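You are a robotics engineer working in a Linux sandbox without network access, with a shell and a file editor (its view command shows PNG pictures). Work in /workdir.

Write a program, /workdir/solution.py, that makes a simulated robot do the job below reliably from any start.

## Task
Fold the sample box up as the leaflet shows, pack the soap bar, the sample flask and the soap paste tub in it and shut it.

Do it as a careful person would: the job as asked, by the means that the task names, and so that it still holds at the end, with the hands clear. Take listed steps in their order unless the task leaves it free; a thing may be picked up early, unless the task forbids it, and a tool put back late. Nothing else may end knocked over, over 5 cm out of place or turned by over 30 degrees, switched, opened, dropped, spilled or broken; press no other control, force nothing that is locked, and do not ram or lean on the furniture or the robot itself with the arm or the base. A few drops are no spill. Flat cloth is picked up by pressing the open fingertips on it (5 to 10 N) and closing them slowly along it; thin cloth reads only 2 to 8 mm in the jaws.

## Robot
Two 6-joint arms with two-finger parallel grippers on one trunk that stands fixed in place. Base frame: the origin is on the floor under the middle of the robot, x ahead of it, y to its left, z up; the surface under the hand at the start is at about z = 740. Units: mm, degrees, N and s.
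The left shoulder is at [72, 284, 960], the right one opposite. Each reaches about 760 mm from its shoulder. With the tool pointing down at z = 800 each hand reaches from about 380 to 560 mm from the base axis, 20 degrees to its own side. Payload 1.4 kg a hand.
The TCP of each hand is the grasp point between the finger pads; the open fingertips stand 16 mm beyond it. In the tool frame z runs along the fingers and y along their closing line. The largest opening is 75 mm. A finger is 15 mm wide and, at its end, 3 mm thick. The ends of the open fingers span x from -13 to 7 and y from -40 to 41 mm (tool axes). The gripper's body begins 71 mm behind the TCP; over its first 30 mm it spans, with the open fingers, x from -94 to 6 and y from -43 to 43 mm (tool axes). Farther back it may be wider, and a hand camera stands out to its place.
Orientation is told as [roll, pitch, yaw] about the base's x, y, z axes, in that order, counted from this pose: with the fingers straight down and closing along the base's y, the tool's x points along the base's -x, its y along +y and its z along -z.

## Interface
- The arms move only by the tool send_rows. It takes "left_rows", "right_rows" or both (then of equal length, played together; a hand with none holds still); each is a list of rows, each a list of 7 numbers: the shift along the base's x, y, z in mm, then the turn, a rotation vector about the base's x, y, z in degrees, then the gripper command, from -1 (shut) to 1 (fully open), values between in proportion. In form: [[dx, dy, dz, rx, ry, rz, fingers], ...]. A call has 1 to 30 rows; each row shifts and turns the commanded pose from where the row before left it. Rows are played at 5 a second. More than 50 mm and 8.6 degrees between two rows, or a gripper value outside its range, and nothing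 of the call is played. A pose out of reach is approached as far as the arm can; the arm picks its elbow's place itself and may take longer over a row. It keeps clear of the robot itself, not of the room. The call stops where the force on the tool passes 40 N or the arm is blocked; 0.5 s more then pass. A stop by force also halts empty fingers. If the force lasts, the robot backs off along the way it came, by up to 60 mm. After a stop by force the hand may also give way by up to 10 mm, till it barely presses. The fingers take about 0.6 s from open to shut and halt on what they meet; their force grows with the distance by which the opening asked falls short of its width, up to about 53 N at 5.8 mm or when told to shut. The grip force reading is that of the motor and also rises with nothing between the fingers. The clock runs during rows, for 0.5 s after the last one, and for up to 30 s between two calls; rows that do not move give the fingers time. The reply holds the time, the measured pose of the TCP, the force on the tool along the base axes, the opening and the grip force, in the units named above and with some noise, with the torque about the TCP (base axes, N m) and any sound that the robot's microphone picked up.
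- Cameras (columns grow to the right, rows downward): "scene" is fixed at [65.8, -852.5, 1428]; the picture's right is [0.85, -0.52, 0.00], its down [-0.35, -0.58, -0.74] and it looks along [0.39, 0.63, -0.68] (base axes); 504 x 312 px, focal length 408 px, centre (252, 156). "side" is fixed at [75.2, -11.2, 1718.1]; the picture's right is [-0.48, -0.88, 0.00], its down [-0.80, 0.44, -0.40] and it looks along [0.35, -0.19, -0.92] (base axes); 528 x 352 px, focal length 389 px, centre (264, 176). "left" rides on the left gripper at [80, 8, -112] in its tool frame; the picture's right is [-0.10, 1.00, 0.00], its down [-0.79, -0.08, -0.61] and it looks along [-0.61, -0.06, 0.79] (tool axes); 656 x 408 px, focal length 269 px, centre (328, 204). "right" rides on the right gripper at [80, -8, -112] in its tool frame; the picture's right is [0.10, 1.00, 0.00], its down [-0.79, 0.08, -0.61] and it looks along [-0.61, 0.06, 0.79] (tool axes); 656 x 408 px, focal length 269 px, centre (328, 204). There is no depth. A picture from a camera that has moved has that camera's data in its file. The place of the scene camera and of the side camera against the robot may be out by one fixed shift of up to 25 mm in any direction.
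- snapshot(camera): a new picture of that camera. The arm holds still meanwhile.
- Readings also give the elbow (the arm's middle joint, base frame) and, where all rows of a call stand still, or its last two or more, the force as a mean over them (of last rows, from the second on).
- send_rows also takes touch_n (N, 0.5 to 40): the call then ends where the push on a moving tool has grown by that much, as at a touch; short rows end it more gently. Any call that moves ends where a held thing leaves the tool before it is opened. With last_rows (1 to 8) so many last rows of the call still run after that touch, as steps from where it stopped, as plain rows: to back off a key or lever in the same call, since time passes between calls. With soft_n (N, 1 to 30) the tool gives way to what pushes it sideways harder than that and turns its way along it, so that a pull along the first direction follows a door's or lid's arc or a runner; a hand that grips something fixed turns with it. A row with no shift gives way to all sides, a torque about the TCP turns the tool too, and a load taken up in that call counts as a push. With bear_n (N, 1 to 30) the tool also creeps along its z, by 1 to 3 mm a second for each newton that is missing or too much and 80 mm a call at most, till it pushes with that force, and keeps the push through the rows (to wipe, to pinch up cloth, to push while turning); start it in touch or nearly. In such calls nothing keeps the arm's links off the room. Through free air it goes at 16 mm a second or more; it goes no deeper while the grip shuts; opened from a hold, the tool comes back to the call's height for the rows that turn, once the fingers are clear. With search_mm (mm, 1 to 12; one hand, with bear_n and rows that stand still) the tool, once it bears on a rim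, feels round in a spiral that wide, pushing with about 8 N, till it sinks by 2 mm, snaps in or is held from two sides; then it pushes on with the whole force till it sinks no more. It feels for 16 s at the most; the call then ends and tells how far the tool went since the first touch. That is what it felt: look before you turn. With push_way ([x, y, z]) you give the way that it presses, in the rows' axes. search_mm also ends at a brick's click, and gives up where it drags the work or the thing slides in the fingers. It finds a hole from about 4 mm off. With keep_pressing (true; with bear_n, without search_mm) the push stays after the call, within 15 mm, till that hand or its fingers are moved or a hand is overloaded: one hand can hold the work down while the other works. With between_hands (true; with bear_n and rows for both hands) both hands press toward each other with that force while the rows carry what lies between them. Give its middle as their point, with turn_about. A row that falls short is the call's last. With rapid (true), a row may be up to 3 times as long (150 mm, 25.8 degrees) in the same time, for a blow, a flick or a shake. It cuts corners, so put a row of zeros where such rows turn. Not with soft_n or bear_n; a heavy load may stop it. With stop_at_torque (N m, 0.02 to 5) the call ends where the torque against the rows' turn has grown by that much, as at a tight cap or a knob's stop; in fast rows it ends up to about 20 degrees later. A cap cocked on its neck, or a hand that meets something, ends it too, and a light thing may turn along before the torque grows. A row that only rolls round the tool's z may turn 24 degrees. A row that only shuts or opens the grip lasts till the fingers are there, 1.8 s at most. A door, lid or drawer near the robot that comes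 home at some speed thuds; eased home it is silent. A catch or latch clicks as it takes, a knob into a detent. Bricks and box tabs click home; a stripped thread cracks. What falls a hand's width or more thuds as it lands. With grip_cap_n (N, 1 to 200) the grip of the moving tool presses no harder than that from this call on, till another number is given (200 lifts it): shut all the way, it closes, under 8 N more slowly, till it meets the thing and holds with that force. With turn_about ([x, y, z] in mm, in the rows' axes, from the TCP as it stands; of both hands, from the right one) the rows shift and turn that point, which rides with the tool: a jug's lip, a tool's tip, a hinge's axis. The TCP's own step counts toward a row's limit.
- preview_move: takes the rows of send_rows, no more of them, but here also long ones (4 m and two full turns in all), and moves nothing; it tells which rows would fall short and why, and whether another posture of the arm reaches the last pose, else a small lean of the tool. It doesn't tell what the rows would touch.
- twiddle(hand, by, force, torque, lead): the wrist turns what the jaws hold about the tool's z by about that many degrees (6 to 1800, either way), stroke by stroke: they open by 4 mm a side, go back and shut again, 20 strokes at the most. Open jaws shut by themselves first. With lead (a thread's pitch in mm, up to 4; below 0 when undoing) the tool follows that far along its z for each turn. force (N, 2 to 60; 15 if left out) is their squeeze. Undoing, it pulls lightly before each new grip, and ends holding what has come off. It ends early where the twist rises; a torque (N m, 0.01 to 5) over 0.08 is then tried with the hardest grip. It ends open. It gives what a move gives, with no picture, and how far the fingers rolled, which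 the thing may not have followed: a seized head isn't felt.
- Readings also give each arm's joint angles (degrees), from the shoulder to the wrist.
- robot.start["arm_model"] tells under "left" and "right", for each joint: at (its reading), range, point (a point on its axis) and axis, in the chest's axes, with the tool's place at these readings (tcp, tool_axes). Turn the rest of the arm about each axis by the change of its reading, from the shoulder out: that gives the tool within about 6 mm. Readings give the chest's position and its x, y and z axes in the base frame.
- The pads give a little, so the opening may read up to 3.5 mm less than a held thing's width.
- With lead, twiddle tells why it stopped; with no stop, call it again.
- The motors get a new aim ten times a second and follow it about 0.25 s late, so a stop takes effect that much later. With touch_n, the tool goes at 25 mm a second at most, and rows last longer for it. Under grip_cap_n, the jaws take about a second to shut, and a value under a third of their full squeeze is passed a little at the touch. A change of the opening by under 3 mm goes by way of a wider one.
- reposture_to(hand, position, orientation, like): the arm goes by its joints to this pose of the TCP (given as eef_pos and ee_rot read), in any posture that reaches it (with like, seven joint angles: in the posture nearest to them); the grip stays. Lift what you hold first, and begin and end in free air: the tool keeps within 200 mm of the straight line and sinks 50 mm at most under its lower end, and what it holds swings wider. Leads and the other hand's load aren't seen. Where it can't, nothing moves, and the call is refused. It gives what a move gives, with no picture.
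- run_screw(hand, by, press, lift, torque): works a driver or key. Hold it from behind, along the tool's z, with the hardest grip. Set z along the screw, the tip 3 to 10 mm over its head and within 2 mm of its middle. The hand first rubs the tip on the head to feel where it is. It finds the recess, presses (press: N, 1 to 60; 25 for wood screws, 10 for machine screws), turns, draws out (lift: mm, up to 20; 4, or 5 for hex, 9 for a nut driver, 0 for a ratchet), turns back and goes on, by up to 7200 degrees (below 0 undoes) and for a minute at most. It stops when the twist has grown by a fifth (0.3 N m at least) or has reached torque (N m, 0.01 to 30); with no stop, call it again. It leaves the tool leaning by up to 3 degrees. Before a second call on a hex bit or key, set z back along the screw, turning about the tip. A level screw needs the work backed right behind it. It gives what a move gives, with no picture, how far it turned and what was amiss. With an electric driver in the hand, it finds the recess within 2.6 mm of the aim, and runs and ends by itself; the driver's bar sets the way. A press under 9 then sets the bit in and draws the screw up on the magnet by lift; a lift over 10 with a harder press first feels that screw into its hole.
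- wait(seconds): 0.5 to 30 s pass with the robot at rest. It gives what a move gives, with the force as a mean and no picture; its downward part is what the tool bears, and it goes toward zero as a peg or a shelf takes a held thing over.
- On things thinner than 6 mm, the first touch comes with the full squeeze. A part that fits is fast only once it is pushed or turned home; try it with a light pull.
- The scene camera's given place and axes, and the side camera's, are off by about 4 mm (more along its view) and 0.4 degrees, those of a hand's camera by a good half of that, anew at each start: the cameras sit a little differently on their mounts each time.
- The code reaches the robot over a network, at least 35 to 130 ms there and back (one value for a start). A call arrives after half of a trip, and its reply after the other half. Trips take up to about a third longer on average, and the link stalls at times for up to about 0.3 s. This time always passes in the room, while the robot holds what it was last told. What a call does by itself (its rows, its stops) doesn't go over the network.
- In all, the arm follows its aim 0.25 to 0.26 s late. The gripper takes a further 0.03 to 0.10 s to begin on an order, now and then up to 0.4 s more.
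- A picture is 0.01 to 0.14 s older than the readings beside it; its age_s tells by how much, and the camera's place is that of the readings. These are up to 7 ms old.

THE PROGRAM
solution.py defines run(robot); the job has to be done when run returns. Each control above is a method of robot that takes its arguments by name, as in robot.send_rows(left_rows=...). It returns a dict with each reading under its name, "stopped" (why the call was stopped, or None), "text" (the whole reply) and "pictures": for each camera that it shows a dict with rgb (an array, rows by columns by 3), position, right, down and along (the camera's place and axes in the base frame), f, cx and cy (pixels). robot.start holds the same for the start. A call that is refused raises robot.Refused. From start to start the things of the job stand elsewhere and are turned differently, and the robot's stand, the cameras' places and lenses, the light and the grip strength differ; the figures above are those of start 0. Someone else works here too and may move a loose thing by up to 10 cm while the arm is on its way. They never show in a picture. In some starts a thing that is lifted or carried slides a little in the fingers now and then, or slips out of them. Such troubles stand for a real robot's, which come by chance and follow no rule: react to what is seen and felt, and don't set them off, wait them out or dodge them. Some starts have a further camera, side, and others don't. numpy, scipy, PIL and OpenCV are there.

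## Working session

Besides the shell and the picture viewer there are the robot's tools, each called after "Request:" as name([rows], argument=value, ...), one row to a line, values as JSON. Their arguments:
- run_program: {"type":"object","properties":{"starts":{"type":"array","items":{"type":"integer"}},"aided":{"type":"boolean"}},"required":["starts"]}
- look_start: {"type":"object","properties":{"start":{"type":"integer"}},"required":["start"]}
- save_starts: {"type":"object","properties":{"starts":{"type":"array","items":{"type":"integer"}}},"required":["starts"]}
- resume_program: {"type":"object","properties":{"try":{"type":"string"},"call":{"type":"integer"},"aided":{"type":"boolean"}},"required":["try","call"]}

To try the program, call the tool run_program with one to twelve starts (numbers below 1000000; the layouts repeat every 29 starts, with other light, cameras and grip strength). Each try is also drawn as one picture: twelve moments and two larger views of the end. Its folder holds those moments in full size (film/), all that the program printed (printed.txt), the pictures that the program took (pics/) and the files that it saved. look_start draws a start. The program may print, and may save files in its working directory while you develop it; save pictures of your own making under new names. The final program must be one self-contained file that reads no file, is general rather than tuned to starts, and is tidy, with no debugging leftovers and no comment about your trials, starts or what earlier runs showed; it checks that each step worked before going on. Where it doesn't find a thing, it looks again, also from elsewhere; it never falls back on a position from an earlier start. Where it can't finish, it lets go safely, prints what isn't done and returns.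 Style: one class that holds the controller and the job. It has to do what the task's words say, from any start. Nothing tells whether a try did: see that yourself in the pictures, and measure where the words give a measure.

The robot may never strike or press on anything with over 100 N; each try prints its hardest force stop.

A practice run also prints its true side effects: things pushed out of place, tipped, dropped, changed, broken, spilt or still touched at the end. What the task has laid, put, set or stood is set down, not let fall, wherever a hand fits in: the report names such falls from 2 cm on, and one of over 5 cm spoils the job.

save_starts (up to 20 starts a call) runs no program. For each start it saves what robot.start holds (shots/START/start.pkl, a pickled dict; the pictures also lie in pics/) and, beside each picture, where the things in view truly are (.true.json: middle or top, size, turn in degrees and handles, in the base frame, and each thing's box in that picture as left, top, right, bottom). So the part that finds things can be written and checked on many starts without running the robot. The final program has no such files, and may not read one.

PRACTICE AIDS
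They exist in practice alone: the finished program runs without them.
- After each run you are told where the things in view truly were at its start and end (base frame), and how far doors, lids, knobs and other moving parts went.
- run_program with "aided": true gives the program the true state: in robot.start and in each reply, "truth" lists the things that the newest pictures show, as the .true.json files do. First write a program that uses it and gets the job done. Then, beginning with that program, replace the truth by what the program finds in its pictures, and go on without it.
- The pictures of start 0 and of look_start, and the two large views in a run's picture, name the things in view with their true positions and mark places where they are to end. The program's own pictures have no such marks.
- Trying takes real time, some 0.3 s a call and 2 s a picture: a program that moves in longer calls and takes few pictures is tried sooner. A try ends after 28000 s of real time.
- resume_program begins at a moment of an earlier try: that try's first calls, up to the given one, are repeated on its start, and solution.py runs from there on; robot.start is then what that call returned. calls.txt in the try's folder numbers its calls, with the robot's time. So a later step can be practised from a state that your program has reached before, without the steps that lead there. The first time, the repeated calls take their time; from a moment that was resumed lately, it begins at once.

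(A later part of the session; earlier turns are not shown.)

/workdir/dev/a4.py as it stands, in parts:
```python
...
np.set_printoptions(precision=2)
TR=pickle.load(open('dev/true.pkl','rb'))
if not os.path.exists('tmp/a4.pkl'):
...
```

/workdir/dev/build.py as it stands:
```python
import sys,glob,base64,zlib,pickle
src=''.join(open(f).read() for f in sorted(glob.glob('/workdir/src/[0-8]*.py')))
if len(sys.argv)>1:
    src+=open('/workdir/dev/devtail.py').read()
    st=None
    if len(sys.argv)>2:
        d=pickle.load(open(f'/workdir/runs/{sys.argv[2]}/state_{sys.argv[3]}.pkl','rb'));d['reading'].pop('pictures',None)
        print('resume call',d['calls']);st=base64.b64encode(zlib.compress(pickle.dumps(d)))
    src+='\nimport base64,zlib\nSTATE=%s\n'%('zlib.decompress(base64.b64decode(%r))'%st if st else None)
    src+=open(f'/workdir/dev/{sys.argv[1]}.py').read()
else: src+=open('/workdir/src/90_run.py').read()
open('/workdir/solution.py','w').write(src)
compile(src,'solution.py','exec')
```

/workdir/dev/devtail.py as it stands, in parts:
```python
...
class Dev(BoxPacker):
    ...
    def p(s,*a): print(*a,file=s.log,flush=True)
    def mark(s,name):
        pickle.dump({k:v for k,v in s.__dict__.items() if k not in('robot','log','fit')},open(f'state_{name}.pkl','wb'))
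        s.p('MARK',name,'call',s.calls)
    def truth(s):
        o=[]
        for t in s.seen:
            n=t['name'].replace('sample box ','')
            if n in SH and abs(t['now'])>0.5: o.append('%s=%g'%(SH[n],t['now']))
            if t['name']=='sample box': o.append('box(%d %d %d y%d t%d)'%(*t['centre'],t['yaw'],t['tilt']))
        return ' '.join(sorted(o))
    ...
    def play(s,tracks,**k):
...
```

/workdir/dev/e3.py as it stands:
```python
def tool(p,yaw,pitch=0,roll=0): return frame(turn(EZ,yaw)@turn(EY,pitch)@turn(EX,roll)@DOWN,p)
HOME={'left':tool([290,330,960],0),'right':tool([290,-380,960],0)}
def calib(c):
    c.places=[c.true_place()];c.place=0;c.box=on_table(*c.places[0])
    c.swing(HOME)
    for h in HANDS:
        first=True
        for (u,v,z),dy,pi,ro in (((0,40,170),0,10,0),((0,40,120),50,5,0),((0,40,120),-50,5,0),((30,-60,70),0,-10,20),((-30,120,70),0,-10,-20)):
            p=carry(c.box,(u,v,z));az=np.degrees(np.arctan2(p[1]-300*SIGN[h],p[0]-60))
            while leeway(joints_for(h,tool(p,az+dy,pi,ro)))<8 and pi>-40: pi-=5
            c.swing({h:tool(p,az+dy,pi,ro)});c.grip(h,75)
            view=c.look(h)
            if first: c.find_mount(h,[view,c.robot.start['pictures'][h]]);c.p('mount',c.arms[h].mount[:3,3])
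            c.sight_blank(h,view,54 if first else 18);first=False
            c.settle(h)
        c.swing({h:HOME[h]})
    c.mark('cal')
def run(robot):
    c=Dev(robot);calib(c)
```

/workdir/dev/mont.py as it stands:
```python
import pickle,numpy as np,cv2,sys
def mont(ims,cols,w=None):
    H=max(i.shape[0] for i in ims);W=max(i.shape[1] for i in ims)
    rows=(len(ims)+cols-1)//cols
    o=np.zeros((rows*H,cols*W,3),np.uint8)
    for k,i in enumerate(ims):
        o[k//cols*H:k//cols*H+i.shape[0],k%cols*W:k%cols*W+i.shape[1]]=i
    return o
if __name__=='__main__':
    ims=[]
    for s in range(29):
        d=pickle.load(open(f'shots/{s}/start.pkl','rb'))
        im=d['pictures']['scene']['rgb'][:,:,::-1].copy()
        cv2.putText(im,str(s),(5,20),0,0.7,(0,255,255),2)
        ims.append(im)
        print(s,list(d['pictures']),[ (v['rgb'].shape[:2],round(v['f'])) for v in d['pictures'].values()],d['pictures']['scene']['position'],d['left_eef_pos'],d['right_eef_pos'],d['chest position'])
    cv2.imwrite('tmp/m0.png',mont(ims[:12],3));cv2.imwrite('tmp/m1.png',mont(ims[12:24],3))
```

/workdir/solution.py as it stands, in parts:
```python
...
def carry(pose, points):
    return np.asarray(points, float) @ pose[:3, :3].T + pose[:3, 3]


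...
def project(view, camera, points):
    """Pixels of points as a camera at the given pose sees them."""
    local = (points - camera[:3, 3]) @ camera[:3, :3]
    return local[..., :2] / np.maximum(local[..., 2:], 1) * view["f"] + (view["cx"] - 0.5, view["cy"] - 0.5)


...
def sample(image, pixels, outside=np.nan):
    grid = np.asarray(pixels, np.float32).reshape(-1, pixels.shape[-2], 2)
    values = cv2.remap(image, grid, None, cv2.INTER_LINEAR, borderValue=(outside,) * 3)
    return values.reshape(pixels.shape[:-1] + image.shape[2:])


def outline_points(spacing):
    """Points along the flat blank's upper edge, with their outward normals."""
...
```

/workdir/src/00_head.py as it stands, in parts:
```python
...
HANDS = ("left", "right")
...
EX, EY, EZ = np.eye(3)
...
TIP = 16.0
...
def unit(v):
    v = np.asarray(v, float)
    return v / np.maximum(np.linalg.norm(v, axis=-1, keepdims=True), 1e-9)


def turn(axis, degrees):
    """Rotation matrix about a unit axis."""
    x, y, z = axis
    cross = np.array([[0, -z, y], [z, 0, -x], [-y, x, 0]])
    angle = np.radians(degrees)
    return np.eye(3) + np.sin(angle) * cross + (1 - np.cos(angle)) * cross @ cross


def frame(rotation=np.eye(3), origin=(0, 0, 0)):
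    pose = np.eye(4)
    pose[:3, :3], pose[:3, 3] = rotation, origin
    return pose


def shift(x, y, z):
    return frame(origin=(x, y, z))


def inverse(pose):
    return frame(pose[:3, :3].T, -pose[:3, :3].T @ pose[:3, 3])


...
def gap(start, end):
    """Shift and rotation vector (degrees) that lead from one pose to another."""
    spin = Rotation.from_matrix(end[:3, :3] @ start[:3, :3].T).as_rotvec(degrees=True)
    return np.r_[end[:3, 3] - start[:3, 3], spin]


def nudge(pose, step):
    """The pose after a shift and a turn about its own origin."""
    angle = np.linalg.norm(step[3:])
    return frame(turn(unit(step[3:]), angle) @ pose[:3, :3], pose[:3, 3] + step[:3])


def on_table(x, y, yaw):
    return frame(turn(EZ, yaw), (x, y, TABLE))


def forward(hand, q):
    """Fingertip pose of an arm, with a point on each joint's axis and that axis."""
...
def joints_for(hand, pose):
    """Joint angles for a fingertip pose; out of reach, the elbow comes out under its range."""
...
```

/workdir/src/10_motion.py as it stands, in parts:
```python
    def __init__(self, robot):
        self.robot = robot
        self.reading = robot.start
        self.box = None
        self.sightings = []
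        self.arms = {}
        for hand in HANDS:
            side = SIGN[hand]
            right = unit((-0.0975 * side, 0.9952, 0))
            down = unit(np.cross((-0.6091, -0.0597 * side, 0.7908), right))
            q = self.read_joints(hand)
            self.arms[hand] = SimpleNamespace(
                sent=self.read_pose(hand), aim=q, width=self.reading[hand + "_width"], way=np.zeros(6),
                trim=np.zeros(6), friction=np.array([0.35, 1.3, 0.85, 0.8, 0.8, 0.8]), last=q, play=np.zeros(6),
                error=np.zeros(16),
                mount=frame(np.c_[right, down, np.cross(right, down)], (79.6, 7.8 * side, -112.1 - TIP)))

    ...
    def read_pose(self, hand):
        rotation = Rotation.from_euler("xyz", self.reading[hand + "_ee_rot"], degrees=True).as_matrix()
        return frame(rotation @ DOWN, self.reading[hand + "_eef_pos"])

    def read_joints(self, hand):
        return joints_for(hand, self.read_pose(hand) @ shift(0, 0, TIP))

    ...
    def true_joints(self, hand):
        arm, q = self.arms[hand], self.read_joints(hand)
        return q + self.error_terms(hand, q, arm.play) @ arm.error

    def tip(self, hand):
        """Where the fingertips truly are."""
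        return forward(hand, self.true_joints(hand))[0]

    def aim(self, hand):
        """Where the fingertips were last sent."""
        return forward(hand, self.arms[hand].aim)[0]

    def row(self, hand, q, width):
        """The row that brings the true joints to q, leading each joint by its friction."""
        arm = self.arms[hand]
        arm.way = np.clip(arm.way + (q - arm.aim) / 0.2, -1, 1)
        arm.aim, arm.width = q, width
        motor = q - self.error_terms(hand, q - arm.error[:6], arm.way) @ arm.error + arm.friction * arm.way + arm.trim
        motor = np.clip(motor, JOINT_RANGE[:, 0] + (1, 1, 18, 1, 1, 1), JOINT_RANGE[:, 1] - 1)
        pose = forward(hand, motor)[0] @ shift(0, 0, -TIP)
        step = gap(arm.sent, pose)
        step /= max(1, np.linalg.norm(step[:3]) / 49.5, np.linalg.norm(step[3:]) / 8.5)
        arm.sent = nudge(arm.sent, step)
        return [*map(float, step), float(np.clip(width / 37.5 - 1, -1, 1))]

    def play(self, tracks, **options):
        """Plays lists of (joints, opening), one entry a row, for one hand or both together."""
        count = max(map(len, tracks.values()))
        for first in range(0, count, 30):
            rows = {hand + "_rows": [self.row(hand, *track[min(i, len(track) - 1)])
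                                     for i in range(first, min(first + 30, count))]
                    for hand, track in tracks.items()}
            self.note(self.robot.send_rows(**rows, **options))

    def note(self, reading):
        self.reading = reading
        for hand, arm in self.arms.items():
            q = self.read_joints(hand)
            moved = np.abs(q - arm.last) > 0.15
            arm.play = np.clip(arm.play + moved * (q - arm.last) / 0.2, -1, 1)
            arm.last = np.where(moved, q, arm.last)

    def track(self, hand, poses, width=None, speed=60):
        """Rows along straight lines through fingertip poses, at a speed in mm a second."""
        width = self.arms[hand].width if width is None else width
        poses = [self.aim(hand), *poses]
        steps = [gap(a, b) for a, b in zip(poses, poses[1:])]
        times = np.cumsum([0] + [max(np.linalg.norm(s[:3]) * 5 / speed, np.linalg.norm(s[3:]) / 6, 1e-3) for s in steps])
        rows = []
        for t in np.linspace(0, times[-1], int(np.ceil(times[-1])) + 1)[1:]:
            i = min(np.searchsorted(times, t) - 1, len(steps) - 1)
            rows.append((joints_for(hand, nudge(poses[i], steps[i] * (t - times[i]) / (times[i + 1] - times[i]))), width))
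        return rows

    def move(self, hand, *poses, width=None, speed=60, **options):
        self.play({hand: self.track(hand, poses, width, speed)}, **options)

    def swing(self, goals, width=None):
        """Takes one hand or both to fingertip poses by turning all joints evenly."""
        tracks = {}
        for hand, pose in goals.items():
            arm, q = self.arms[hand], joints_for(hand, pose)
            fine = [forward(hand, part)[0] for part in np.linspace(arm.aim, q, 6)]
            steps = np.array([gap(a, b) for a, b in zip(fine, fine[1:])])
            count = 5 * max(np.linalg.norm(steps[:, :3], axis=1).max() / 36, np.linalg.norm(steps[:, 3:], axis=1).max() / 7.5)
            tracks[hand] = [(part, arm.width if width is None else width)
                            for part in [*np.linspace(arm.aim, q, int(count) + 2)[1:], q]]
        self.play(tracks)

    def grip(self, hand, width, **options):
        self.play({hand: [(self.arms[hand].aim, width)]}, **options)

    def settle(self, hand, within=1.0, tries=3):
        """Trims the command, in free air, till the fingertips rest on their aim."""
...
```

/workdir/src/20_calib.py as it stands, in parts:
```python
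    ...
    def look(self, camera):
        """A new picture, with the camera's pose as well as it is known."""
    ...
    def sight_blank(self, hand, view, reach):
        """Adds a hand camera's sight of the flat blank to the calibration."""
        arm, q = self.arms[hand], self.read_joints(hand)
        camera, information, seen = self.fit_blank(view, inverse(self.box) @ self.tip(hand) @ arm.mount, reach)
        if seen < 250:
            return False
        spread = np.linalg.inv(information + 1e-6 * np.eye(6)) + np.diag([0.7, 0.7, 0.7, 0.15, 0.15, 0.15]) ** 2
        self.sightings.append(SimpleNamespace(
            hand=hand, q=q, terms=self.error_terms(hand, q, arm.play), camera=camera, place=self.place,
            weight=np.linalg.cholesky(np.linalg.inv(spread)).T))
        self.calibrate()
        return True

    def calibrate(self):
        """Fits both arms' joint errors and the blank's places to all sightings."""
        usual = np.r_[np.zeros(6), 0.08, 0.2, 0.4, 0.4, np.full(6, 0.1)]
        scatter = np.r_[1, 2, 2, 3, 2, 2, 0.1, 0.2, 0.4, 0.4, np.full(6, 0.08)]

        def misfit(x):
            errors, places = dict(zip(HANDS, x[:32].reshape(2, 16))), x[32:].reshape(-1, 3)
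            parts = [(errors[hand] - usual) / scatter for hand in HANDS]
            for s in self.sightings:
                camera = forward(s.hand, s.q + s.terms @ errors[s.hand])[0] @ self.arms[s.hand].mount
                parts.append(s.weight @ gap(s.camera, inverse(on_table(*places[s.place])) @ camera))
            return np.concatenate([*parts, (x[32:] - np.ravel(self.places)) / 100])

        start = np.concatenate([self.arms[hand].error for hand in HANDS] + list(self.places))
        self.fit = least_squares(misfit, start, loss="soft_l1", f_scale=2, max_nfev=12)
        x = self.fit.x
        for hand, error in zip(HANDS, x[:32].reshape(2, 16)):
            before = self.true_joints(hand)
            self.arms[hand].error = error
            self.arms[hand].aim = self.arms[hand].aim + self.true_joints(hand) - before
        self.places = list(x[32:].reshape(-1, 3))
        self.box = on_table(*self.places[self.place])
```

```bash
cd /workdir; python3 - <<'E'
import re
s=open('src/10_motion.py').read()
s=s.replace("error=np.zeros(16),","error=np.zeros(22), stand=np.eye(4),")
s=s.replace('''        return forward(hand, self.true_joints(hand))[0]
''','''        return self.pose_at(hand, self.true_joints(hand))
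''').replace('''        return forward(hand, self.arms[hand].aim)[0]
''','''        return self.pose_at(hand, self.arms[hand].aim)

    def pose_at(self, hand, q):
        return self.arms[hand].stand @ forward(hand, q)[0]

    def joints(self, hand, pose):
        return joints_for(hand, inverse(self.arms[hand].stand) @ pose)
''')
s=s.replace("rows.append((joints_for(hand,","rows.append((self.joints(hand,").replace("self.arms[hand], joints_for(hand, pose)","self.arms[hand], self.joints(hand, pose)")
s=s.replace('''            self.note(self.robot.send_rows(**rows, **options))
''','''            self.note(self.robot.send_rows(**rows, **options))
            for hand in tracks:
                if self.reading["stopped"] or hand + " hand out of reach" in self.reading["text"]:
                    self.catch_up(hand)
            if self.reading["stopped"]:
                return False
        return True

    def catch_up(self, hand):
        """Takes the place where an arm was halted as its command."""
        arm = self.arms[hand]
        arm.sent, arm.aim, arm.way = self.read_pose(hand), self.true_joints(hand), np.zeros(6)
''')
open('src/10_motion.py','w').write(s)
s=open('src/20_calib.py').read()
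i=s.index("    def calibrate")
s=s[:i]+'''    def calibrate(self):
        """Fits both arms' errors (joints, then stand) and the blank's places to all sightings."""
        usual = np.r_[np.zeros(6), 0.1, 0.1, 0.5, 0.5, 0.2, 0.13, 0.04, 0.04, 0.12, 0.08, np.zeros(6)]
        scatter = np.r_[0.6, 1.5, 1.5, 3, 2, 2, 0.1, 0.15, 0.3, 0.3, np.full(6, 0.05), 15, 15, 10, 0.5, 0.7, 0.5]
        middle = np.array([350.0, 0, 800])

        def stand(error):
            return nudge(shift(*middle), error[16:]) @ shift(*-middle)

        def misfit(x):
            errors, places = dict(zip(HANDS, x[:44].reshape(2, 22))), x[44:].reshape(-1, 3)
            parts = [(errors[hand] - usual) / scatter for hand in HANDS]
            for s in self.sightings:
                tip = stand(errors[s.hand]) @ forward(s.hand, s.q + s.terms @ errors[s.hand][:16])[0]
                camera = inverse(on_table(*places[s.place])) @ tip @ self.arms[s.hand].mount
                parts += [s.weight @ gap(s.camera, camera), (tip[:3, 3] - s.read) / 15]
            return np.concatenate([*parts, (x[44:] - np.ravel(self.places)) / 100])

        start = np.concatenate([self.arms[hand].error for hand in HANDS] + list(self.places))
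        self.fit = least_squares(misfit, start, loss="soft_l1", f_scale=2, max_nfev=10, x_scale="jac")
        x = self.fit.x
        for hand, error in zip(HANDS, x[:44].reshape(2, 22)):
            arm, before = self.arms[hand], self.true_joints(hand)
            arm.error, arm.stand = error, stand(error)
            arm.aim = arm.aim + self.true_joints(hand) - before
        self.places = list(x[44:].reshape(-1, 3))
        self.box = on_table(*self.places[self.place])

'''
s=s.replace("camera=camera, place=self.place,","camera=camera, place=self.place,\n            read=forward(hand, q)[0][:3, 3],")
open('src/20_calib.py','w').write(s)
s=open('src/10_motion.py').read()
s=s.replace("@ arm.error\n","@ arm.error[:16]\n").replace("@ arm.error +","@ arm.error[:16] +")
open('src/10_motion.py','w').write(s)
s=open('dev/e3.py').read()
s=s.replace("            c.settle(h)\n","").replace("(-30,120,70),0,-10,-20","(20,100,90),0,-10,-20").replace(";c.grip(h,75)","")
s=s[:s.index('def run')]
s+='''
def ori(z,x):
    z=unit(z);x=unit(np.array(x,float)-z*(z@x));return np.c_[x,np.cross(z,x),z]
def lean(az,tilt): return turn(EZ,az)@np.array([np.sin(np.radians(tilt)),0,-np.cos(np.radians(tilt))])
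def azv(az): return turn(EZ,az)@EX
'''
open('dev/devtail.py','a').write(s)
E
cat > dev/e4.py <<'E'
def run(robot):
    c=Dev(robot);calib(c)
    P=lambda p,R:c.box@frame(R,p)
    RL=ori(lean(-110,35),azv(20))
    c.swing({'left':P((20,20,60),RL)},0)
    c.move('left',P((20,20,10),RL));c.settle('left')
    for z in (4,0,-5,-10): c.move('left',P((20,20,z),RL))
    RR=ori(lean(0,25),azv(-90))
    c.swing({'right':P((-152,0,80),RR)},0)
    c.move('right',P((-152,0,8),RR));c.settle('right')
    c.mark('a')
    for z in (3,0,-3): c.move('right',P((-152,0,z),RR))
    c.look('right');c.look('scene')
    for u in (-146,-141,-136): c.move('right',P((u,0,-2),RR),speed=20)
    c.look('right')
    for a in (5,10,20,30,45,60):
        c.move('right',P((-91.5-44*np.cos(np.radians(a)),0,44*np.sin(np.radians(a))),RR),speed=20)
    c.look('right');c.look('left');c.look('scene')
    c.move('right',P((-160,0,50),RR))
    for i in range(3): c.note(c.robot.wait(seconds=3));c.p(c.truth())
E
python3 dev/build.py e4
cat > dev/v.py <<'E'
import sys,glob,pickle,cv2,os;sys.path.insert(0,'/workdir/dev')
from mont import mont
a=sys.argv[1:]
d=sorted(glob.glob('/workdir/runs/*'),key=os.path.getmtime)[-1] if not a or a[0]=='-' else glob.glob('/workdir/runs/'+a[0]+'*')[0]
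fs=sorted(glob.glob(d+'/v*.pkl'))
if len(a)>1: fs=[f for f in fs if any((k in os.path.basename(f)) if not '-' in k else int(k.split('-')[0])<=int(os.path.basename(f)[1:].split('_')[0])<=int(k.split('-')[1]) for k in a[1:])]
ims=[]
for f in fs:
    im=pickle.load(open(f,'rb'))['rgb'][:,:,::-1].copy()
    if 'left' in f[-12:] or 'right' in f[-12:]: im=cv2.resize(im[::-1,::-1],(528,328),interpolation=cv2.INTER_AREA)
    cv2.putText(im,os.path.basename(f)[1:-4],(4,16),0,.55,(0,255,255),1);ims.append(im)
cv2.imwrite('/workdir/tmp/m.png',mont(ims,3 if len(ims)!=4 and len(ims)>2 else 2))
E
cat > dev/l <<'E'
#!/bin/bash
d=$(ls -dt /workdir/runs/* | head -1); [ -n "$2" ] && d=$(ls -d /workdir/runs/$2*); echo $d; awk -v m="$1" 'm==""||f{print} $0~"MARK "m" "{f=1}' $d/log.txt
E
chmod +x dev/l
```

```text
(no output)
```

Request:
run_program(starts=[7], aided=true)

```text
start 7: the program ran to its end; ended at 80 s after 55 calls; force stops 0; side effects: sample box is still touched; picture: runs/008_start7/film.png
truly, at the start (base frame, mm): sample box middle [360.0, 25.0, 741.0], turned 54.0 degrees; soap bar middle [569.0, -195.0, 751.0], turned 43.0 degrees; sample box inside top [359.0, 26.0, 743.0], turned 54.0 degrees; sample flask middle [681.0, -124.0, 750.0], turned -165.0 degrees; soap paste tub middle [586.0, -77.0, 750.0], turned 100.0 degrees; sample box back wall middle [274.0, 87.0, 741.0], turned to -0.0 degrees (shut 90.0, open 0.0); sample box lid middle [192.0, 146.0, 741.0], turned to 0.0 degrees (shut 90.0, open 0.0); sample box left front ear middle [379.0, -132.0, 741.0], turned to -0.0 degrees (shut 90.0, open 0.0); sample box left back ear middle [206.0, -7.0, 741.0], turned to 0.0 degrees (shut 90.0, open 0.0); sample box right back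 ear middle [343.0, 181.0, 741.0], turned to 0.0 degrees (shut 90.0, open 0.0); sample box left lid wing middle [128.0, 63.0, 741.0], turned to 0.0 degrees (shut 90.0, open 0.0); sample box right lid wing middle [252.0, 234.0, 741.0], turned to 0.0 degrees (shut 90.0, open 0.0); sample box left side middle [292.0, -69.0, 741.0], turned to 0.0 degrees (shut 90.0, open 0.0); sample box right side middle [428.0, 119.0, 741.0], turned to 0.0 degrees (shut 90.0, open 0.0); sample box lid flap middle [114.0, 203.0, 741.0], turned to 0.0 degrees (shut 90.0, open 0.0); sample box front wall middle [446.0, -38.0, 741.0], turned to -0.0 degrees (shut 90.0, open 0.0)
truly, at the end (base frame, mm): sample box middle [376.0, 10.0, 741.0], turned 53.0 degrees; soap bar middle [569.0, -195.0, 751.0], turned 43.0 degrees; sample box inside top [375.0, 11.0, 743.0], turned 53.0 degrees; sample flask middle [681.0, -124.0, 750.0], turned -165.0 degrees; soap paste tub middle [586.0, -77.0, 750.0], turned 100.0 degrees; sample box back wall middle [291.0, 73.0, 741.0], turned to 0.0 degrees (shut 90.0, open 0.0); sample box left side middle [307.0, -83.0, 742.0], turned to 0.0 degrees (shut 90.0, open 0.0); sample box right side middle [445.0, 103.0, 742.0], turned to 0.1 degrees (shut 90.0, open 0.0); sample box right back ear middle [360.0, 166.0, 742.0], turned to 0.1 degrees (shut 90.0, open 0.0); sample box left back ear middle [222.0, -20.0, 742.0], turned to 0.0 degrees (shut 90.0, open 0.0); sample box front wall middle [461.0, -53.0, 741.0], turned to -0.0 degrees (shut 90.0, open 0.0); sample box left front ear middle [393.0, -147.0, 742.0], turned to -0.0 degrees (shut 90.0, open 0.0); sample box right front ear middle [531.0, 39.0, 742.0], turned to -0.0 degrees (shut 90.0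, open 0.0); sample box wall top middle [484.0, -70.0, 742.0], turned to -0.0 degrees (shut 90.0, open 0.0); sample box lid middle [209.0, 134.0, 742.0], turned to -0.0 degrees (shut 90.0, open 0.0); sample box right lid wing middle [270.0, 220.0, 742.0], turned to 0.0 degrees (shut 90.0, open 0.0)
truly, parts that move: sample box back wall turns from 90 (shut) to 0 (open) degrees: -0 at the start, -0 to -0 on the way, 0 at the end; sample box lid turns from 90 (shut) to 0 (open) degrees: 0 at the start, 0 to 0 on the way, -0 at the end; sample box left front ear turns from 90 (shut) to 0 (open) degrees: -0 at the start, -0 to -0 on the way, -0 at the end; sample box left back ear turns from 90 (shut) to 0 (open) degrees: 0 at the start, 0 to 0 on the way, 0 at the end; sample box right back ear turns from 90 (shut) to 0 (open) degrees: 0 at the start, 0 to 0.1 on the way, 0.1 at the end; sample box left lid wing turns from 90 (shut) to 0 (open) degrees: 0 at the start, 0 to 0 on the way, 0 at the end; sample box right lid wing turns from 90 (shut) to 0 (open) degrees: 0 at the start, 0 to 0 on the way, 0 at the end; sample box left side turns from 90 (shut) to 0 (open) degrees: 0 at the start, 0 to 0 on the way, 0 at the end
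```

```bash
cd /workdir; dev/l | grep calib | tail -2; dev/l cal; python3 dev/v.py - 30-999
```

```text
  calib [355.9  19.4  53.7] rms 0.89 [-0.   0.5  0.7  4.5  0.1  2.5] [ 0.   0.2 -0.   2.   1.5  0.5]
  calib [355.7  21.   53.6] rms 0.89 [0.  0.5 0.7 4.5 0.1 2.5] [0.1 0.3 0.4 1.5 1.5 0.6]
/workdir/runs/008_start7
24 46.1 L aim[20 20 60] e[ 1.6  5.2 -6. ] F[1 0 4] w0  box(360 25 741 y54 t0)
25 47.7 L aim[20 20 10] e[ 0.6  5.1 -3. ] F[1 3 8] w0  box(363 22 741 y54 t0)
26 48.7 L aim[20 20 10] e[ 0.9 -1.6 -0.2] F[2 2 1] w0  box(363 22 741 y54 t0)
27 49.7 L aim[20 20 10] e[-0.1  0.5 -0.5] F[ 0 -3 -3] w0  box(363 22 741 y54 t0)
28 50.6 L aim[20 20  4] e[-2.  -2.2  3.4] F[0 2 8] w0  box(365 20 741 y54 t0)
29 51.4 L aim[20 20  0] e[-2.6 -5.3  6.4] F[1 3 8] w0  box(367 18 741 y54 t0)
30 52.1 L aim[20 20 -5] e[-3.2 -9.8 11.1] F[ 2  6 14] w0  box(371 15 741 y54 t0)
31 52.9 L aim[ 20  20 -10] e[ -4.1 -14.9  15.6] F[ 2  6 14] w0  box(375 11 741 y53 t0)
32 57.7 R aim[-152    0   80] e[-1.9 -1.3  1.3] F[ 4  0 -1] w0  box(375 11 741 y53 t0)
33 58.7 R aim[-158   -1   62] e[0. 0. 0.] F[0 0 2] w0  right hand out of reach, approached as far as the arm can: row 2 (row 2: the arm would meet the robot's body; short by 12.0 mm and 0.0 degrees) box(375 11 741 y53 t0)
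MARK a call 33
34 59.5 R aim[-157   -1   63] e[0. 0. 0.] F[ 0 -1  1] w0  right hand out of reach, approached as far as the arm can: row 1 (row 1: the arm would meet the robot's body; short by 21.0 mm and 1.0 degrees) box(375 11 741 y53 t0)
35 60.3 R aim[-157   -1   63] e[0. 0. 0.] F[ 0 -1  2] w0  right hand out of reach, approached as far as the arm can: row 1 (row 1: the arm would meet the robot's body; short by 18.0 mm and 1.0 degrees) box(375 11 741 y53 t0)
36 61.1 R aim[-157   -1   63] e[0. 0. 0.] F[ 0 -1  0] w0  right hand out of reach, approached as far as the arm can: row 1 (row 1: the arm would meet the robot's body; short by 20.0 mm and 1.0 degrees) box(375 11 741 y53 t0)
37 look right box(375 11 741 y53 t0)
38 look scene box(375 11 741 y53 t0)
39 62.1 R aim[-158   -1   63] e[0. 0. 0.] F[ 1 -1  2] w0  right hand out of reach, approached as far as the arm can: row 1 (row 1: the arm would meet the robot's body; short by 14.0 mm and 1.0 degrees) box(375 11 741 y53 t0)
40 62.9 R aim[-158   -1   63] e[0. 0. 0.] F[-1 -1  2] w0  right hand out of reach, approached as far as the arm can: row 1 (row 1: the arm would meet the robot's body; short by 14.0 mm and 1.0 degrees) box(375 11 741 y53 t0)
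41 63.7 R aim[-158    0   63] e[0. 0. 0.] F[0 0 1] w0  right hand out of reach, approached as far as the arm can: row 1 (row 1: the arm would meet the robot's body; short by 13.0 mm and 1.0 degrees) box(376 11 741 y53 t0)
42 look right box(376 11 741 y53 t0)
43 64.6 R aim[-158    0   62] e[0. 0. 0.] F[0 0 2] w0  right hand out of reach, approached as far as the arm can: row 1 (row 1: the arm would meet the robot's body; short by 14.0 mm and 1.0 degrees) box(376 11 741 y53 t0)
44 65.4 R aim[-158    0   62] e[0. 0. 0.] F[ 0 -2  1] w0  right hand out of reach, approached as far as the arm can: row 1 (row 1: the arm would meet the robot's body; short by 13.0 mm and 1.0 degrees) box(376 11 741 y53 t0)
45 66.2 R aim[-158    0   62] e[0. 0. 0.] F[1 0 1] w0  right hand out of reach, approached as far as the arm can: row 1 (row 1: the arm would meet the robot's body; short by 9.0 mm and 1.0 degrees) box(376 11 741 y53 t0)
46 67.0 R aim[-158    0   62] e[0. 0. 0.] F[ 0 -1  1] w0  right hand out of reach, approached as far as the arm can: row 1 (row 1: the arm would meet the robot's body; short by 8.0 mm and 1.0 degrees) box(376 11 741 y53 t0)
47 67.8 R aim[-158    0   62] e[0. 0. 0.] F[ 0 -1  2] w0  right hand out of reach, approached as far as the arm can: row 1 (row 1: the arm would meet the robot's body; short by 9.0 mm and 1.0 degrees) box(376 11 741 y53 t0)
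48 68.6 R aim[-158    0   62] e[0. 0. 0.] F[0 0 2] w0  right hand out of reach, approached as far as the arm can: row 1 (row 1: the arm would meet the robot's body; short by 9.0 mm and 1.0 degrees) box(376 10 741 y53 t0)
49 look right box(376 10 741 y53 t0)
50 look left box(376 10 741 y53 t0)
51 look scene box(376 10 741 y53 t0)
52 69.6 R aim[-158    0   62] e[0. 0. 0.] F[ 1 -1  2] w0  right hand out of reach, approached as far as the arm can: row 1 (row 1: the arm would meet the robot's body; short by 15.0 mm and 2.0 degrees) box(376 10 741 y53 t0)
box(376 10 741 y53 t0)
box(376 10 741 y53 t0)
box(376 10 741 y53 t0)
```

View /workdir/tmp/m.png

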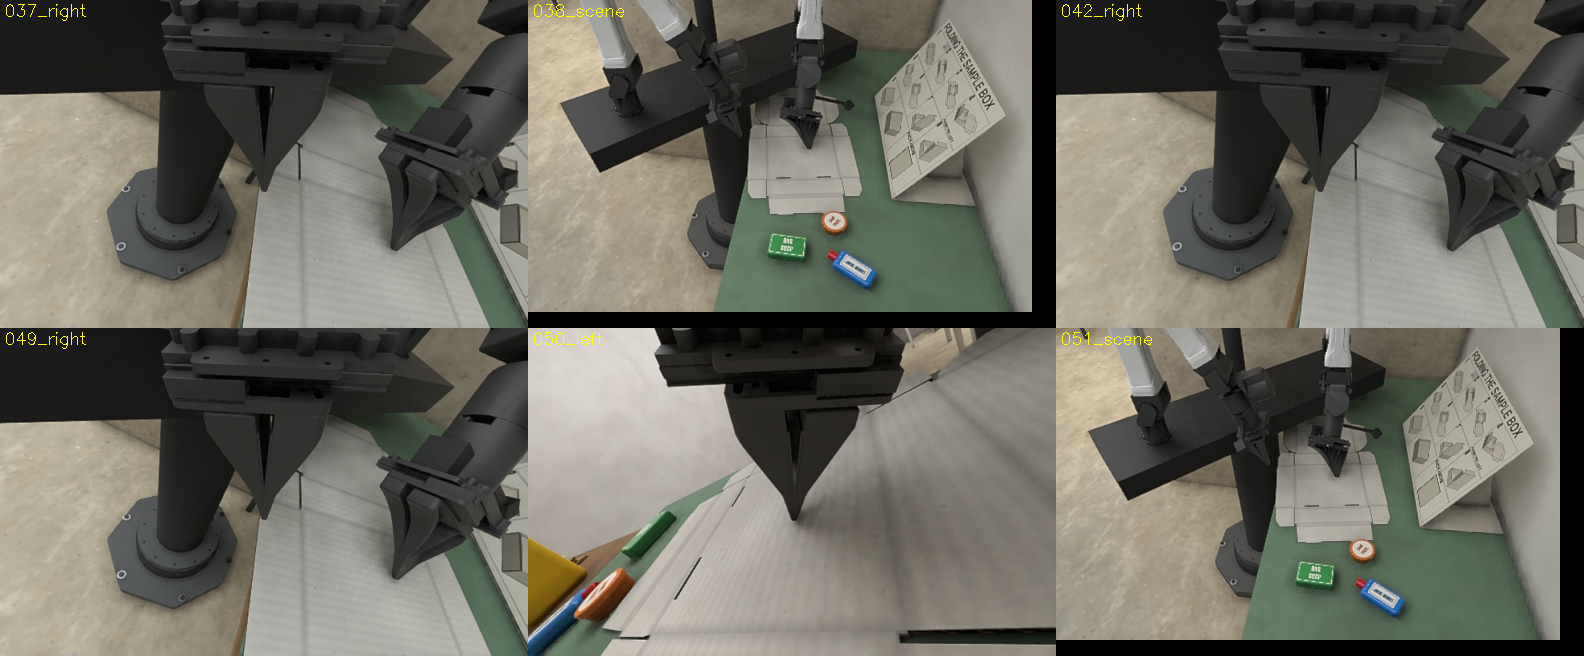

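```bash
cd /workdir; cat > dev/a5.py <<'E'
import sys,glob;sys.path.insert(0,'/workdir');sys.path.insert(0,'dev')
from solution import *
from mont import mont
TR=pickle.load(open('dev/true.pkl','rb'))
S=[pickle.load(open(f'shots/{s}/start.pkl','rb')) for s in range(29)]
def cam(v): return frame(np.c_[v['right'],v['down'],v['along']],v['position'])
o=[]
for z in (893,):
    y,x=np.meshgrid(np.arange(600,-600,-2.),np.arange(400,-300,-2.))
    A=[sample(v['rgb'].astype('f'),project(v,cam(v),np.stack([x,y,0*x+z],-1))) for d in S for k,v in d['pictures'].items() if k in('scene','side')]
    im=(255*(np.nan_to_num(np.nanmedian(A,0))/255)**.6).astype('u1')[:,:,::-1].copy();im[::25,:,2]=160;im[:,::25,2]=160;im[200]=im[:,300]=255;o.append(im)
cv2.imwrite('tmp/m2.png',mont(o,1))
o=[]
for s in (0,3,4,5,7,8,10,17,20,2,12,27):
    y,x=np.meshgrid(np.arange(900,-900,-4.),np.arange(1200,-400,-4.))
    A=[sample(v['rgb'].astype('f'),project(v,cam(v),np.stack([x,y,0*x+740],-1)),0) for k,v in S[s]['pictures'].items() if k in('scene','side')]
    sc=[a[...,1]*1.3-a[...,0] for a in A];im=np.where((sc[0]>sc[1])[...,None],A[0],A[1]).astype('u1')[:,:,::-1].copy()
    px=lambda p:np.c_[(900-p[:,1])/4,(1200-p[:,0])/4].astype(int)
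    for p in px(carry(on_table(*TR[s][:3]),outline_points(4)[0])): im[p[1],p[0]]=(0,0,255)
    cv2.polylines(im,[px(np.array([[130,420],[130,-420],[-100,-420],[-100,420]]))],True,(255,255,0))
    for p in px(np.array([[60,300],[60,-300]])): cv2.circle(im,p,125,(0,255,255),1);cv2.circle(im,p,5,(0,255,255),1)
    cv2.putText(im,str(s),(5,20),0,.7,(0,255,255),2);o.append(im)
cv2.imwrite('tmp/m.png',mont(o,4))
E
python3 dev/a5.py 2>&1 | grep -v -i warn
```

```text
(no output)
```

View /workdir/tmp/m.png

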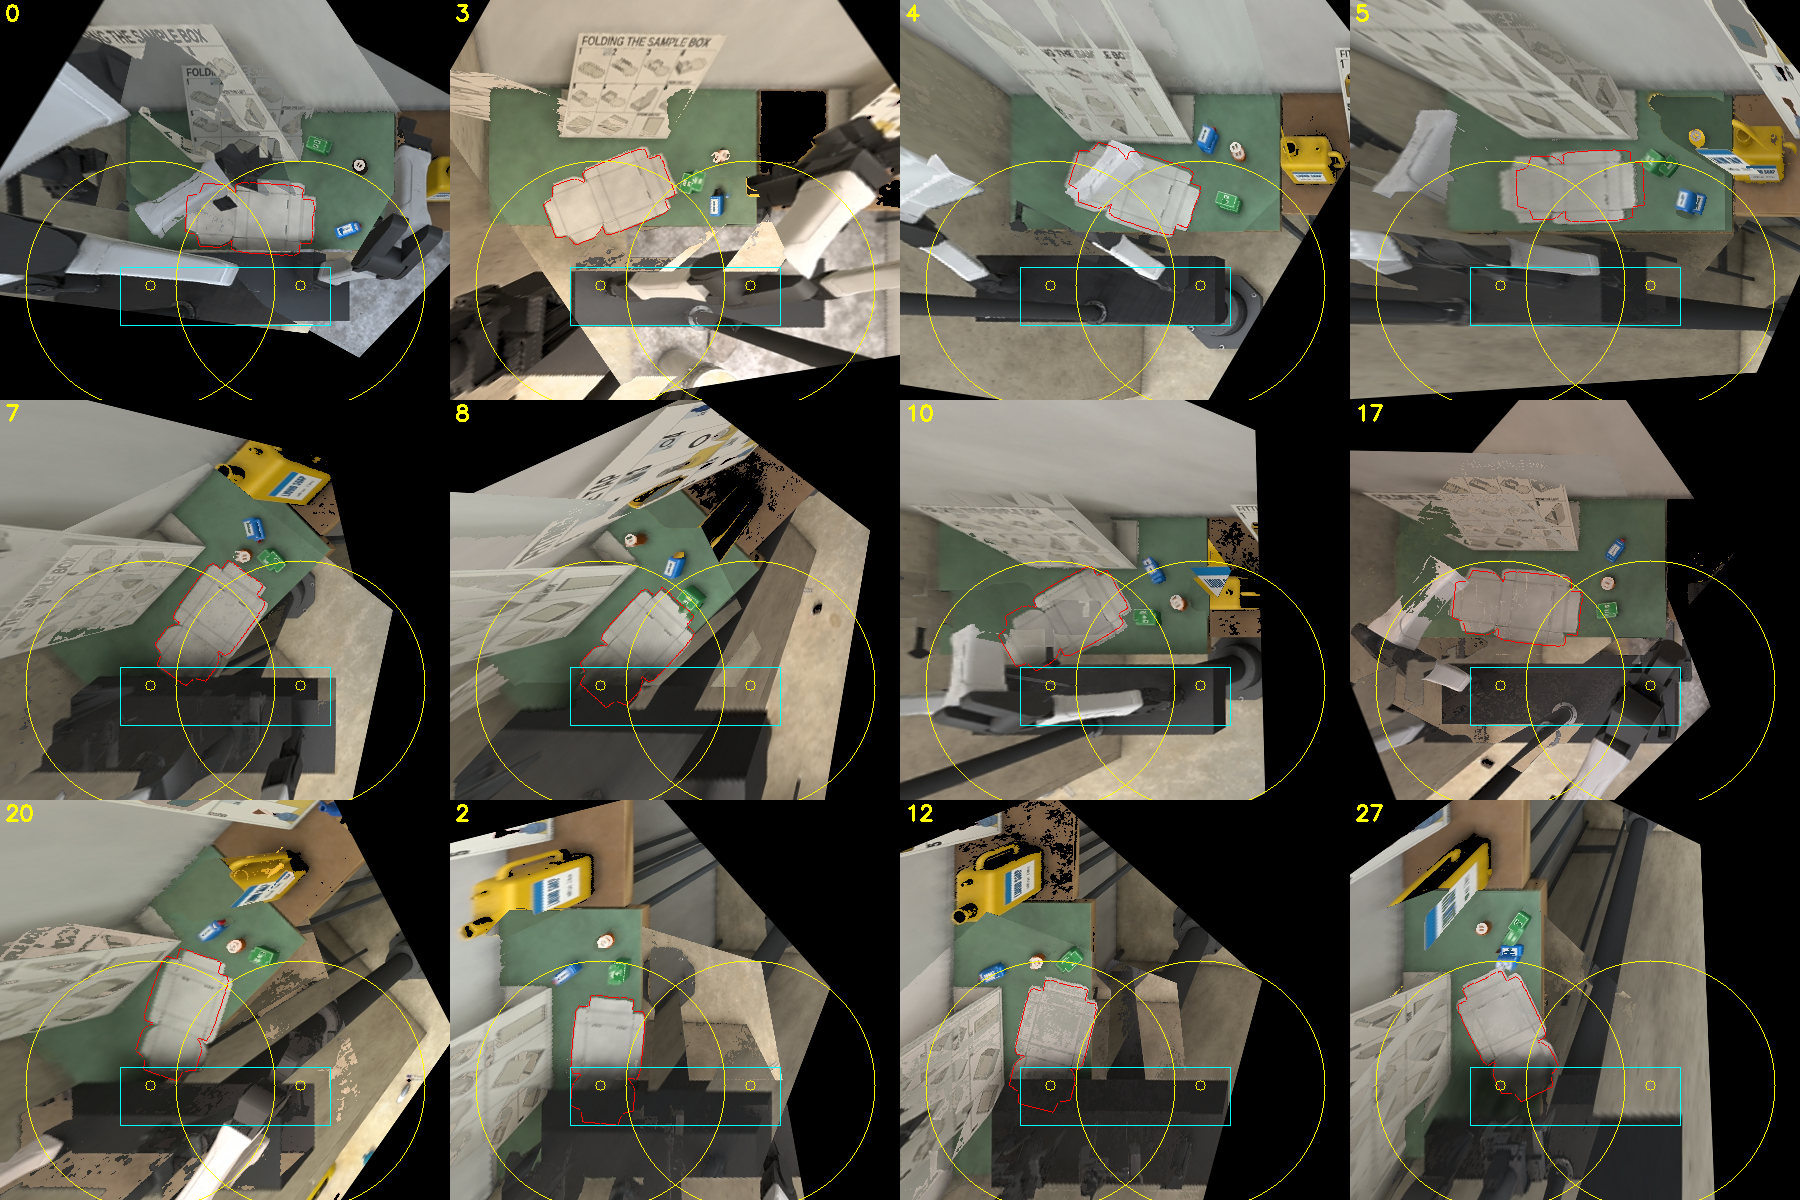

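View /workdir/tmp/m2.png

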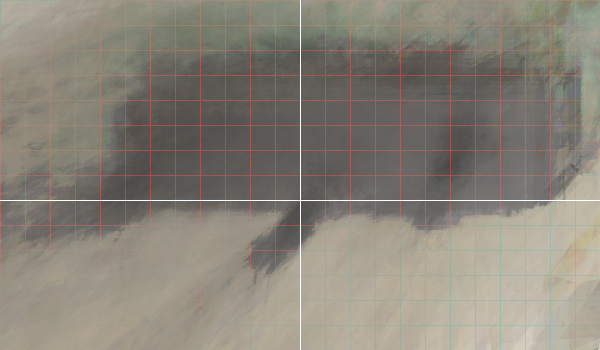

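```bash
cd /workdir; cat > dev/a6.py <<'E'
import sys,glob;sys.path.insert(0,'/workdir');sys.path.insert(0,'dev')
from solution import *
S=[pickle.load(open(f'shots/{s}/start.pkl','rb')) for s in range(29)]
def cam(v): return frame(np.c_[v['right'],v['down'],v['along']],v['position'])
def tri(obs):
    r=least_squares(lambda p:np.concatenate([project(S[s]['pictures']['scene'],cam(S[s]['pictures']['scene']),p)-(x-s%3*504,y-s//3*312) for s,x,y in obs]),[100,0,850]);print(r.x,r.fun)
tri([(0,178,240),(1,536,187),(4,714,545),(5,1208,568),(6,87,868),(7,572,772)])
tri([(0,180,266),(1,540,205),(4,714,559),(5,1208,584),(6,90,885),(7,577,794)])
tri([(1,505,153),(4,663,576),(7,537,728)])
tri([(2,1309,90),(7,833,665),(8,1253,744),(11,1216,1000)])
import json
TR=pickle.load(open('dev/true.pkl','rb'))
for s,t in enumerate(TR):
    if 'box folding leaflet' in t[3]:
        l=t[3]['box folding leaflet'];L=inverse(on_table(*l['centre'][:2],l['yaw']+90))
        print(s,carry(L,[*t[:2],0])[:2],round(t[2]-l['yaw']-90),[carry(L,t[3][n]['centre'])[:2].round().tolist() for n in('soap bar','sample flask','soap paste tub')],carry(L,[0,0,0])[:2])
E
python3 dev/a6.py
```

```text
[ 167.5 -429.8  859.6] [ -6.3  -1.9   5.1   2.4   4.2   2.6   2.7 -11.7 -12.2   6.2   2.2   5.6]
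[ 160.5 -435.2  797.8] [ -6.2  -3.2   4.7   3.9   4.3   0.7   3.5  -8.3 -12.1   7.4   3.1   1.7]
[ -29.4 -443.2  882.3] [-2.  -1.5 -0.8 -1.   1.3  2.2]
[154.1 436.2 845.1] [-2.  -0.2  0.7  1.3 -0.9  2.7  1.7 -4.7]
1 [-261.3  -61. ] 7 [[-200.0, -330.0], [-342.0, -408.0], [-64.0, -284.0]] [-584.8   79.9]
2 [-316.4   26. ] -5 [[-379.0, -284.0], [-165.0, -270.0], [-331.0, -406.0]] [-585.  254.]
8 [-327.2  -22.9] 4 [[-342.0, -288.0], [-204.0, -330.0], [-23.0, -288.0]] [-588.3   76. ]
12 [-308.1  -41.2] -16 [[-383.0, -316.0], [-66.0, -269.0], [-251.0, -314.0]] [-575.6  250.2]
15 [-336.1  -44.6] -3 [[-368.0, -297.0], [-344.0, -455.0], [-160.0, -334.0]] [-640.6   84.9]
22 [-240.4  -79.8] 2 [[-351.0, -359.0], [-335.0, -457.0], [-227.0, -354.0]] [-589.8   52.3]
23 [-306.8  -25. ] -8 [[-356.0, -371.0], [-251.0, -417.0], [-104.0, -348.0]] [-578.9  240.1]
25 [-302.7  -67.6] 16 [[-266.0, -308.0], [-304.0, -421.0], [12.0, -267.0]] [-632.2   87.7]
26 [-265.4  -48.9] 6 [[-367.0, -342.0], [-261.0, -328.0], [-158.0, -341.0]] [-591.  235.]
```

```bash
cd /workdir
cat > dev/e5.py <<'E'
def run(robot):
    c=Dev(robot);calib(c)
    D=[];h='right';rng=np.random.default_rng(0)
    for pi,ro in ((0,0),(-20,15)):
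        T=tool([420,-340,745],0,pi,ro)
        c.swing({h:shift(0,0,60)@T},0);c.move(h,T);c.settle(h)
        for z in (2,4,6,8): c.move(h,shift(0,0,-z)@T)
        arm=c.arms[h];t0=arm.trim.copy()
        for k in range(14):
            F=np.r_[rng.uniform(-3,3,2),-rng.uniform(6,14)]
            pose,pts,ax=forward(h,arm.aim);J=np.cross(ax,pose[:3,3]-pts)/1000
            arm.way*=0;arm.trim=t0+np.degrees(J@F/[80,80,80,10,10,10])
            c.play({h:[(arm.aim,0)]*4});c.p(F,c.reading[h+'_ft_force'],c.reading[h+'_ft_torque'])
            D.append((F,joints_for(h,arm.sent@shift(0,0,TIP)),c.read_joints(h),c.reading[h+'_ft_force'],c.reading[h+'_ft_torque']))
        arm.trim=t0;c.move(h,shift(0,0,60)@T)
    c.swing({h:HOME[h]});c.mark('a')
    pickle.dump(D,open('D.pkl','wb'))
E
python3 dev/build.py e5
```

```text
(no output)
```

Request:
run_program(starts=[5], aided=true)

```text
start 5: the program ran to its end; ended at 106 s after 72 calls; force stops 0; side effects: none; picture: runs/009_start5/film.png
truly, at the start (base frame, mm): sample box middle [457.0, -90.0, 741.0], turned 2.0 degrees; soap bar middle [541.0, -378.0, 751.0], turned -41.0 degrees; sample box inside top [457.0, -88.0, 743.0], turned 2.0 degrees; sample flask middle [384.0, -492.0, 750.0], turned 165.0 degrees; soap paste tub middle [654.0, -486.0, 750.0], turned -129.0 degrees; sample box left back ear middle [337.0, 11.0, 741.0], turned to 0.0 degrees (shut 90.0, open 0.0); sample box left side middle [341.0, -95.0, 741.0], turned to 0.0 degrees (shut 90.0, open 0.0); sample box left lid wing middle [343.0, 116.0, 741.0], turned to 0.0 degrees (shut 90.0, open 0.0); sample box left front ear middle [345.0, -202.0, 741.0], turned to -0.0 degrees (shut 90.0, open 0.0); sample box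 back wall middle [453.0, 16.0, 741.0], turned to -0.0 degrees (shut 90.0, open 0.0); sample box lid middle [449.0, 117.0, 741.0], turned to 0.0 degrees (shut 90.0, open 0.0); sample box inner wall middle [463.0, -252.0, 741.0], turned to 0.0 degrees (shut 90.0, open 0.0); sample box wall top middle [462.0, -224.0, 741.0], turned to -0.0 degrees (shut 90.0, open 0.0); sample box front wall middle [461.0, -196.0, 741.0], turned to -0.0 degrees (shut 90.0, open 0.0); sample box lid flap middle [445.0, 213.0, 741.0], turned to 0.0 degrees (shut 90.0, open 0.0); sample box right back ear middle [569.0, 20.0, 741.0], turned to 0.0 degrees (shut 90.0, open 0.0)
truly, at the end (base frame, mm): sample box middle [457.0, -90.0, 741.0], turned 2.0 degrees; soap bar middle [541.0, -378.0, 751.0], turned -41.0 degrees; sample box inside top [457.0, -88.0, 743.0], turned 2.0 degrees; sample flask middle [384.0, -492.0, 750.0], turned 165.0 degrees; soap paste tub middle [654.0, -486.0, 750.0], turned -129.0 degrees; sample box left front ear middle [345.0, -202.0, 741.0], turned to -0.0 degrees (shut 90.0, open 0.0); sample box lid flap middle [445.0, 213.0, 741.0], turned to 0.0 degrees (shut 90.0, open 0.0); sample box inner wall middle [463.0, -252.0, 741.0], turned to 0.0 degrees (shut 90.0, open 0.0); sample box left lid wing middle [343.0, 116.0, 741.0], turned to 0.0 degrees (shut 90.0, open 0.0); sample box wall top middle [462.0, -224.0, 741.0], turned to -0.0 degrees (shut 90.0, open 0.0); sample box front wall middle [461.0, -196.0, 741.0], turned to -0.0 degrees (shut 90.0, open 0.0); sample box lid middle [449.0, 117.0, 741.0], turned to 0.0 degrees (shut 90.0, open 0.0); sample box left side middle [341.0, -95.0, 741.0], turned to 0.0 degrees (shut 90.0, open 0.0);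 sample box left back ear middle [337.0, 11.0, 741.0], turned to 0.0 degrees (shut 90.0, open 0.0); sample box right lid wing middle [554.0, 124.0, 741.0], turned to 0.0 degrees (shut 90.0, open 0.0); sample box right front ear middle [577.0, -193.0, 741.0], turned to -0.0 degrees (shut 90.0, open 0.0)
truly, parts that move: sample box left back ear turns from 90 (shut) to 0 (open) degrees: 0 at the start, 0 to 0 on the way, 0 at the end; sample box left side turns from 90 (shut) to 0 (open) degrees: 0 at the start, 0 to 0 on the way, 0 at the end; sample box left lid wing turns from 90 (shut) to 0 (open) degrees: 0 at the start, 0 to 0 on the way, 0 at the end; sample box left front ear turns from 90 (shut) to 0 (open) degrees: -0 at the start, -0 to -0 on the way, -0 at the end; sample box back wall turns from 90 (shut) to 0 (open) degrees: -0 at the start, -0 to -0 on the way, -0 at the end; sample box lid turns from 90 (shut) to 0 (open) degrees: 0 at the start, 0 to 0 on the way, 0 at the end; sample box inner wall turns from 90 (shut) to 0 (open) degrees: 0 at the start, 0 to 0 on the way, 0 at the end; sample box wall top turns from 90 (shut) to 0 (open) degrees: -0 at the start, -0 to -0 on the way, -0 at the end
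```

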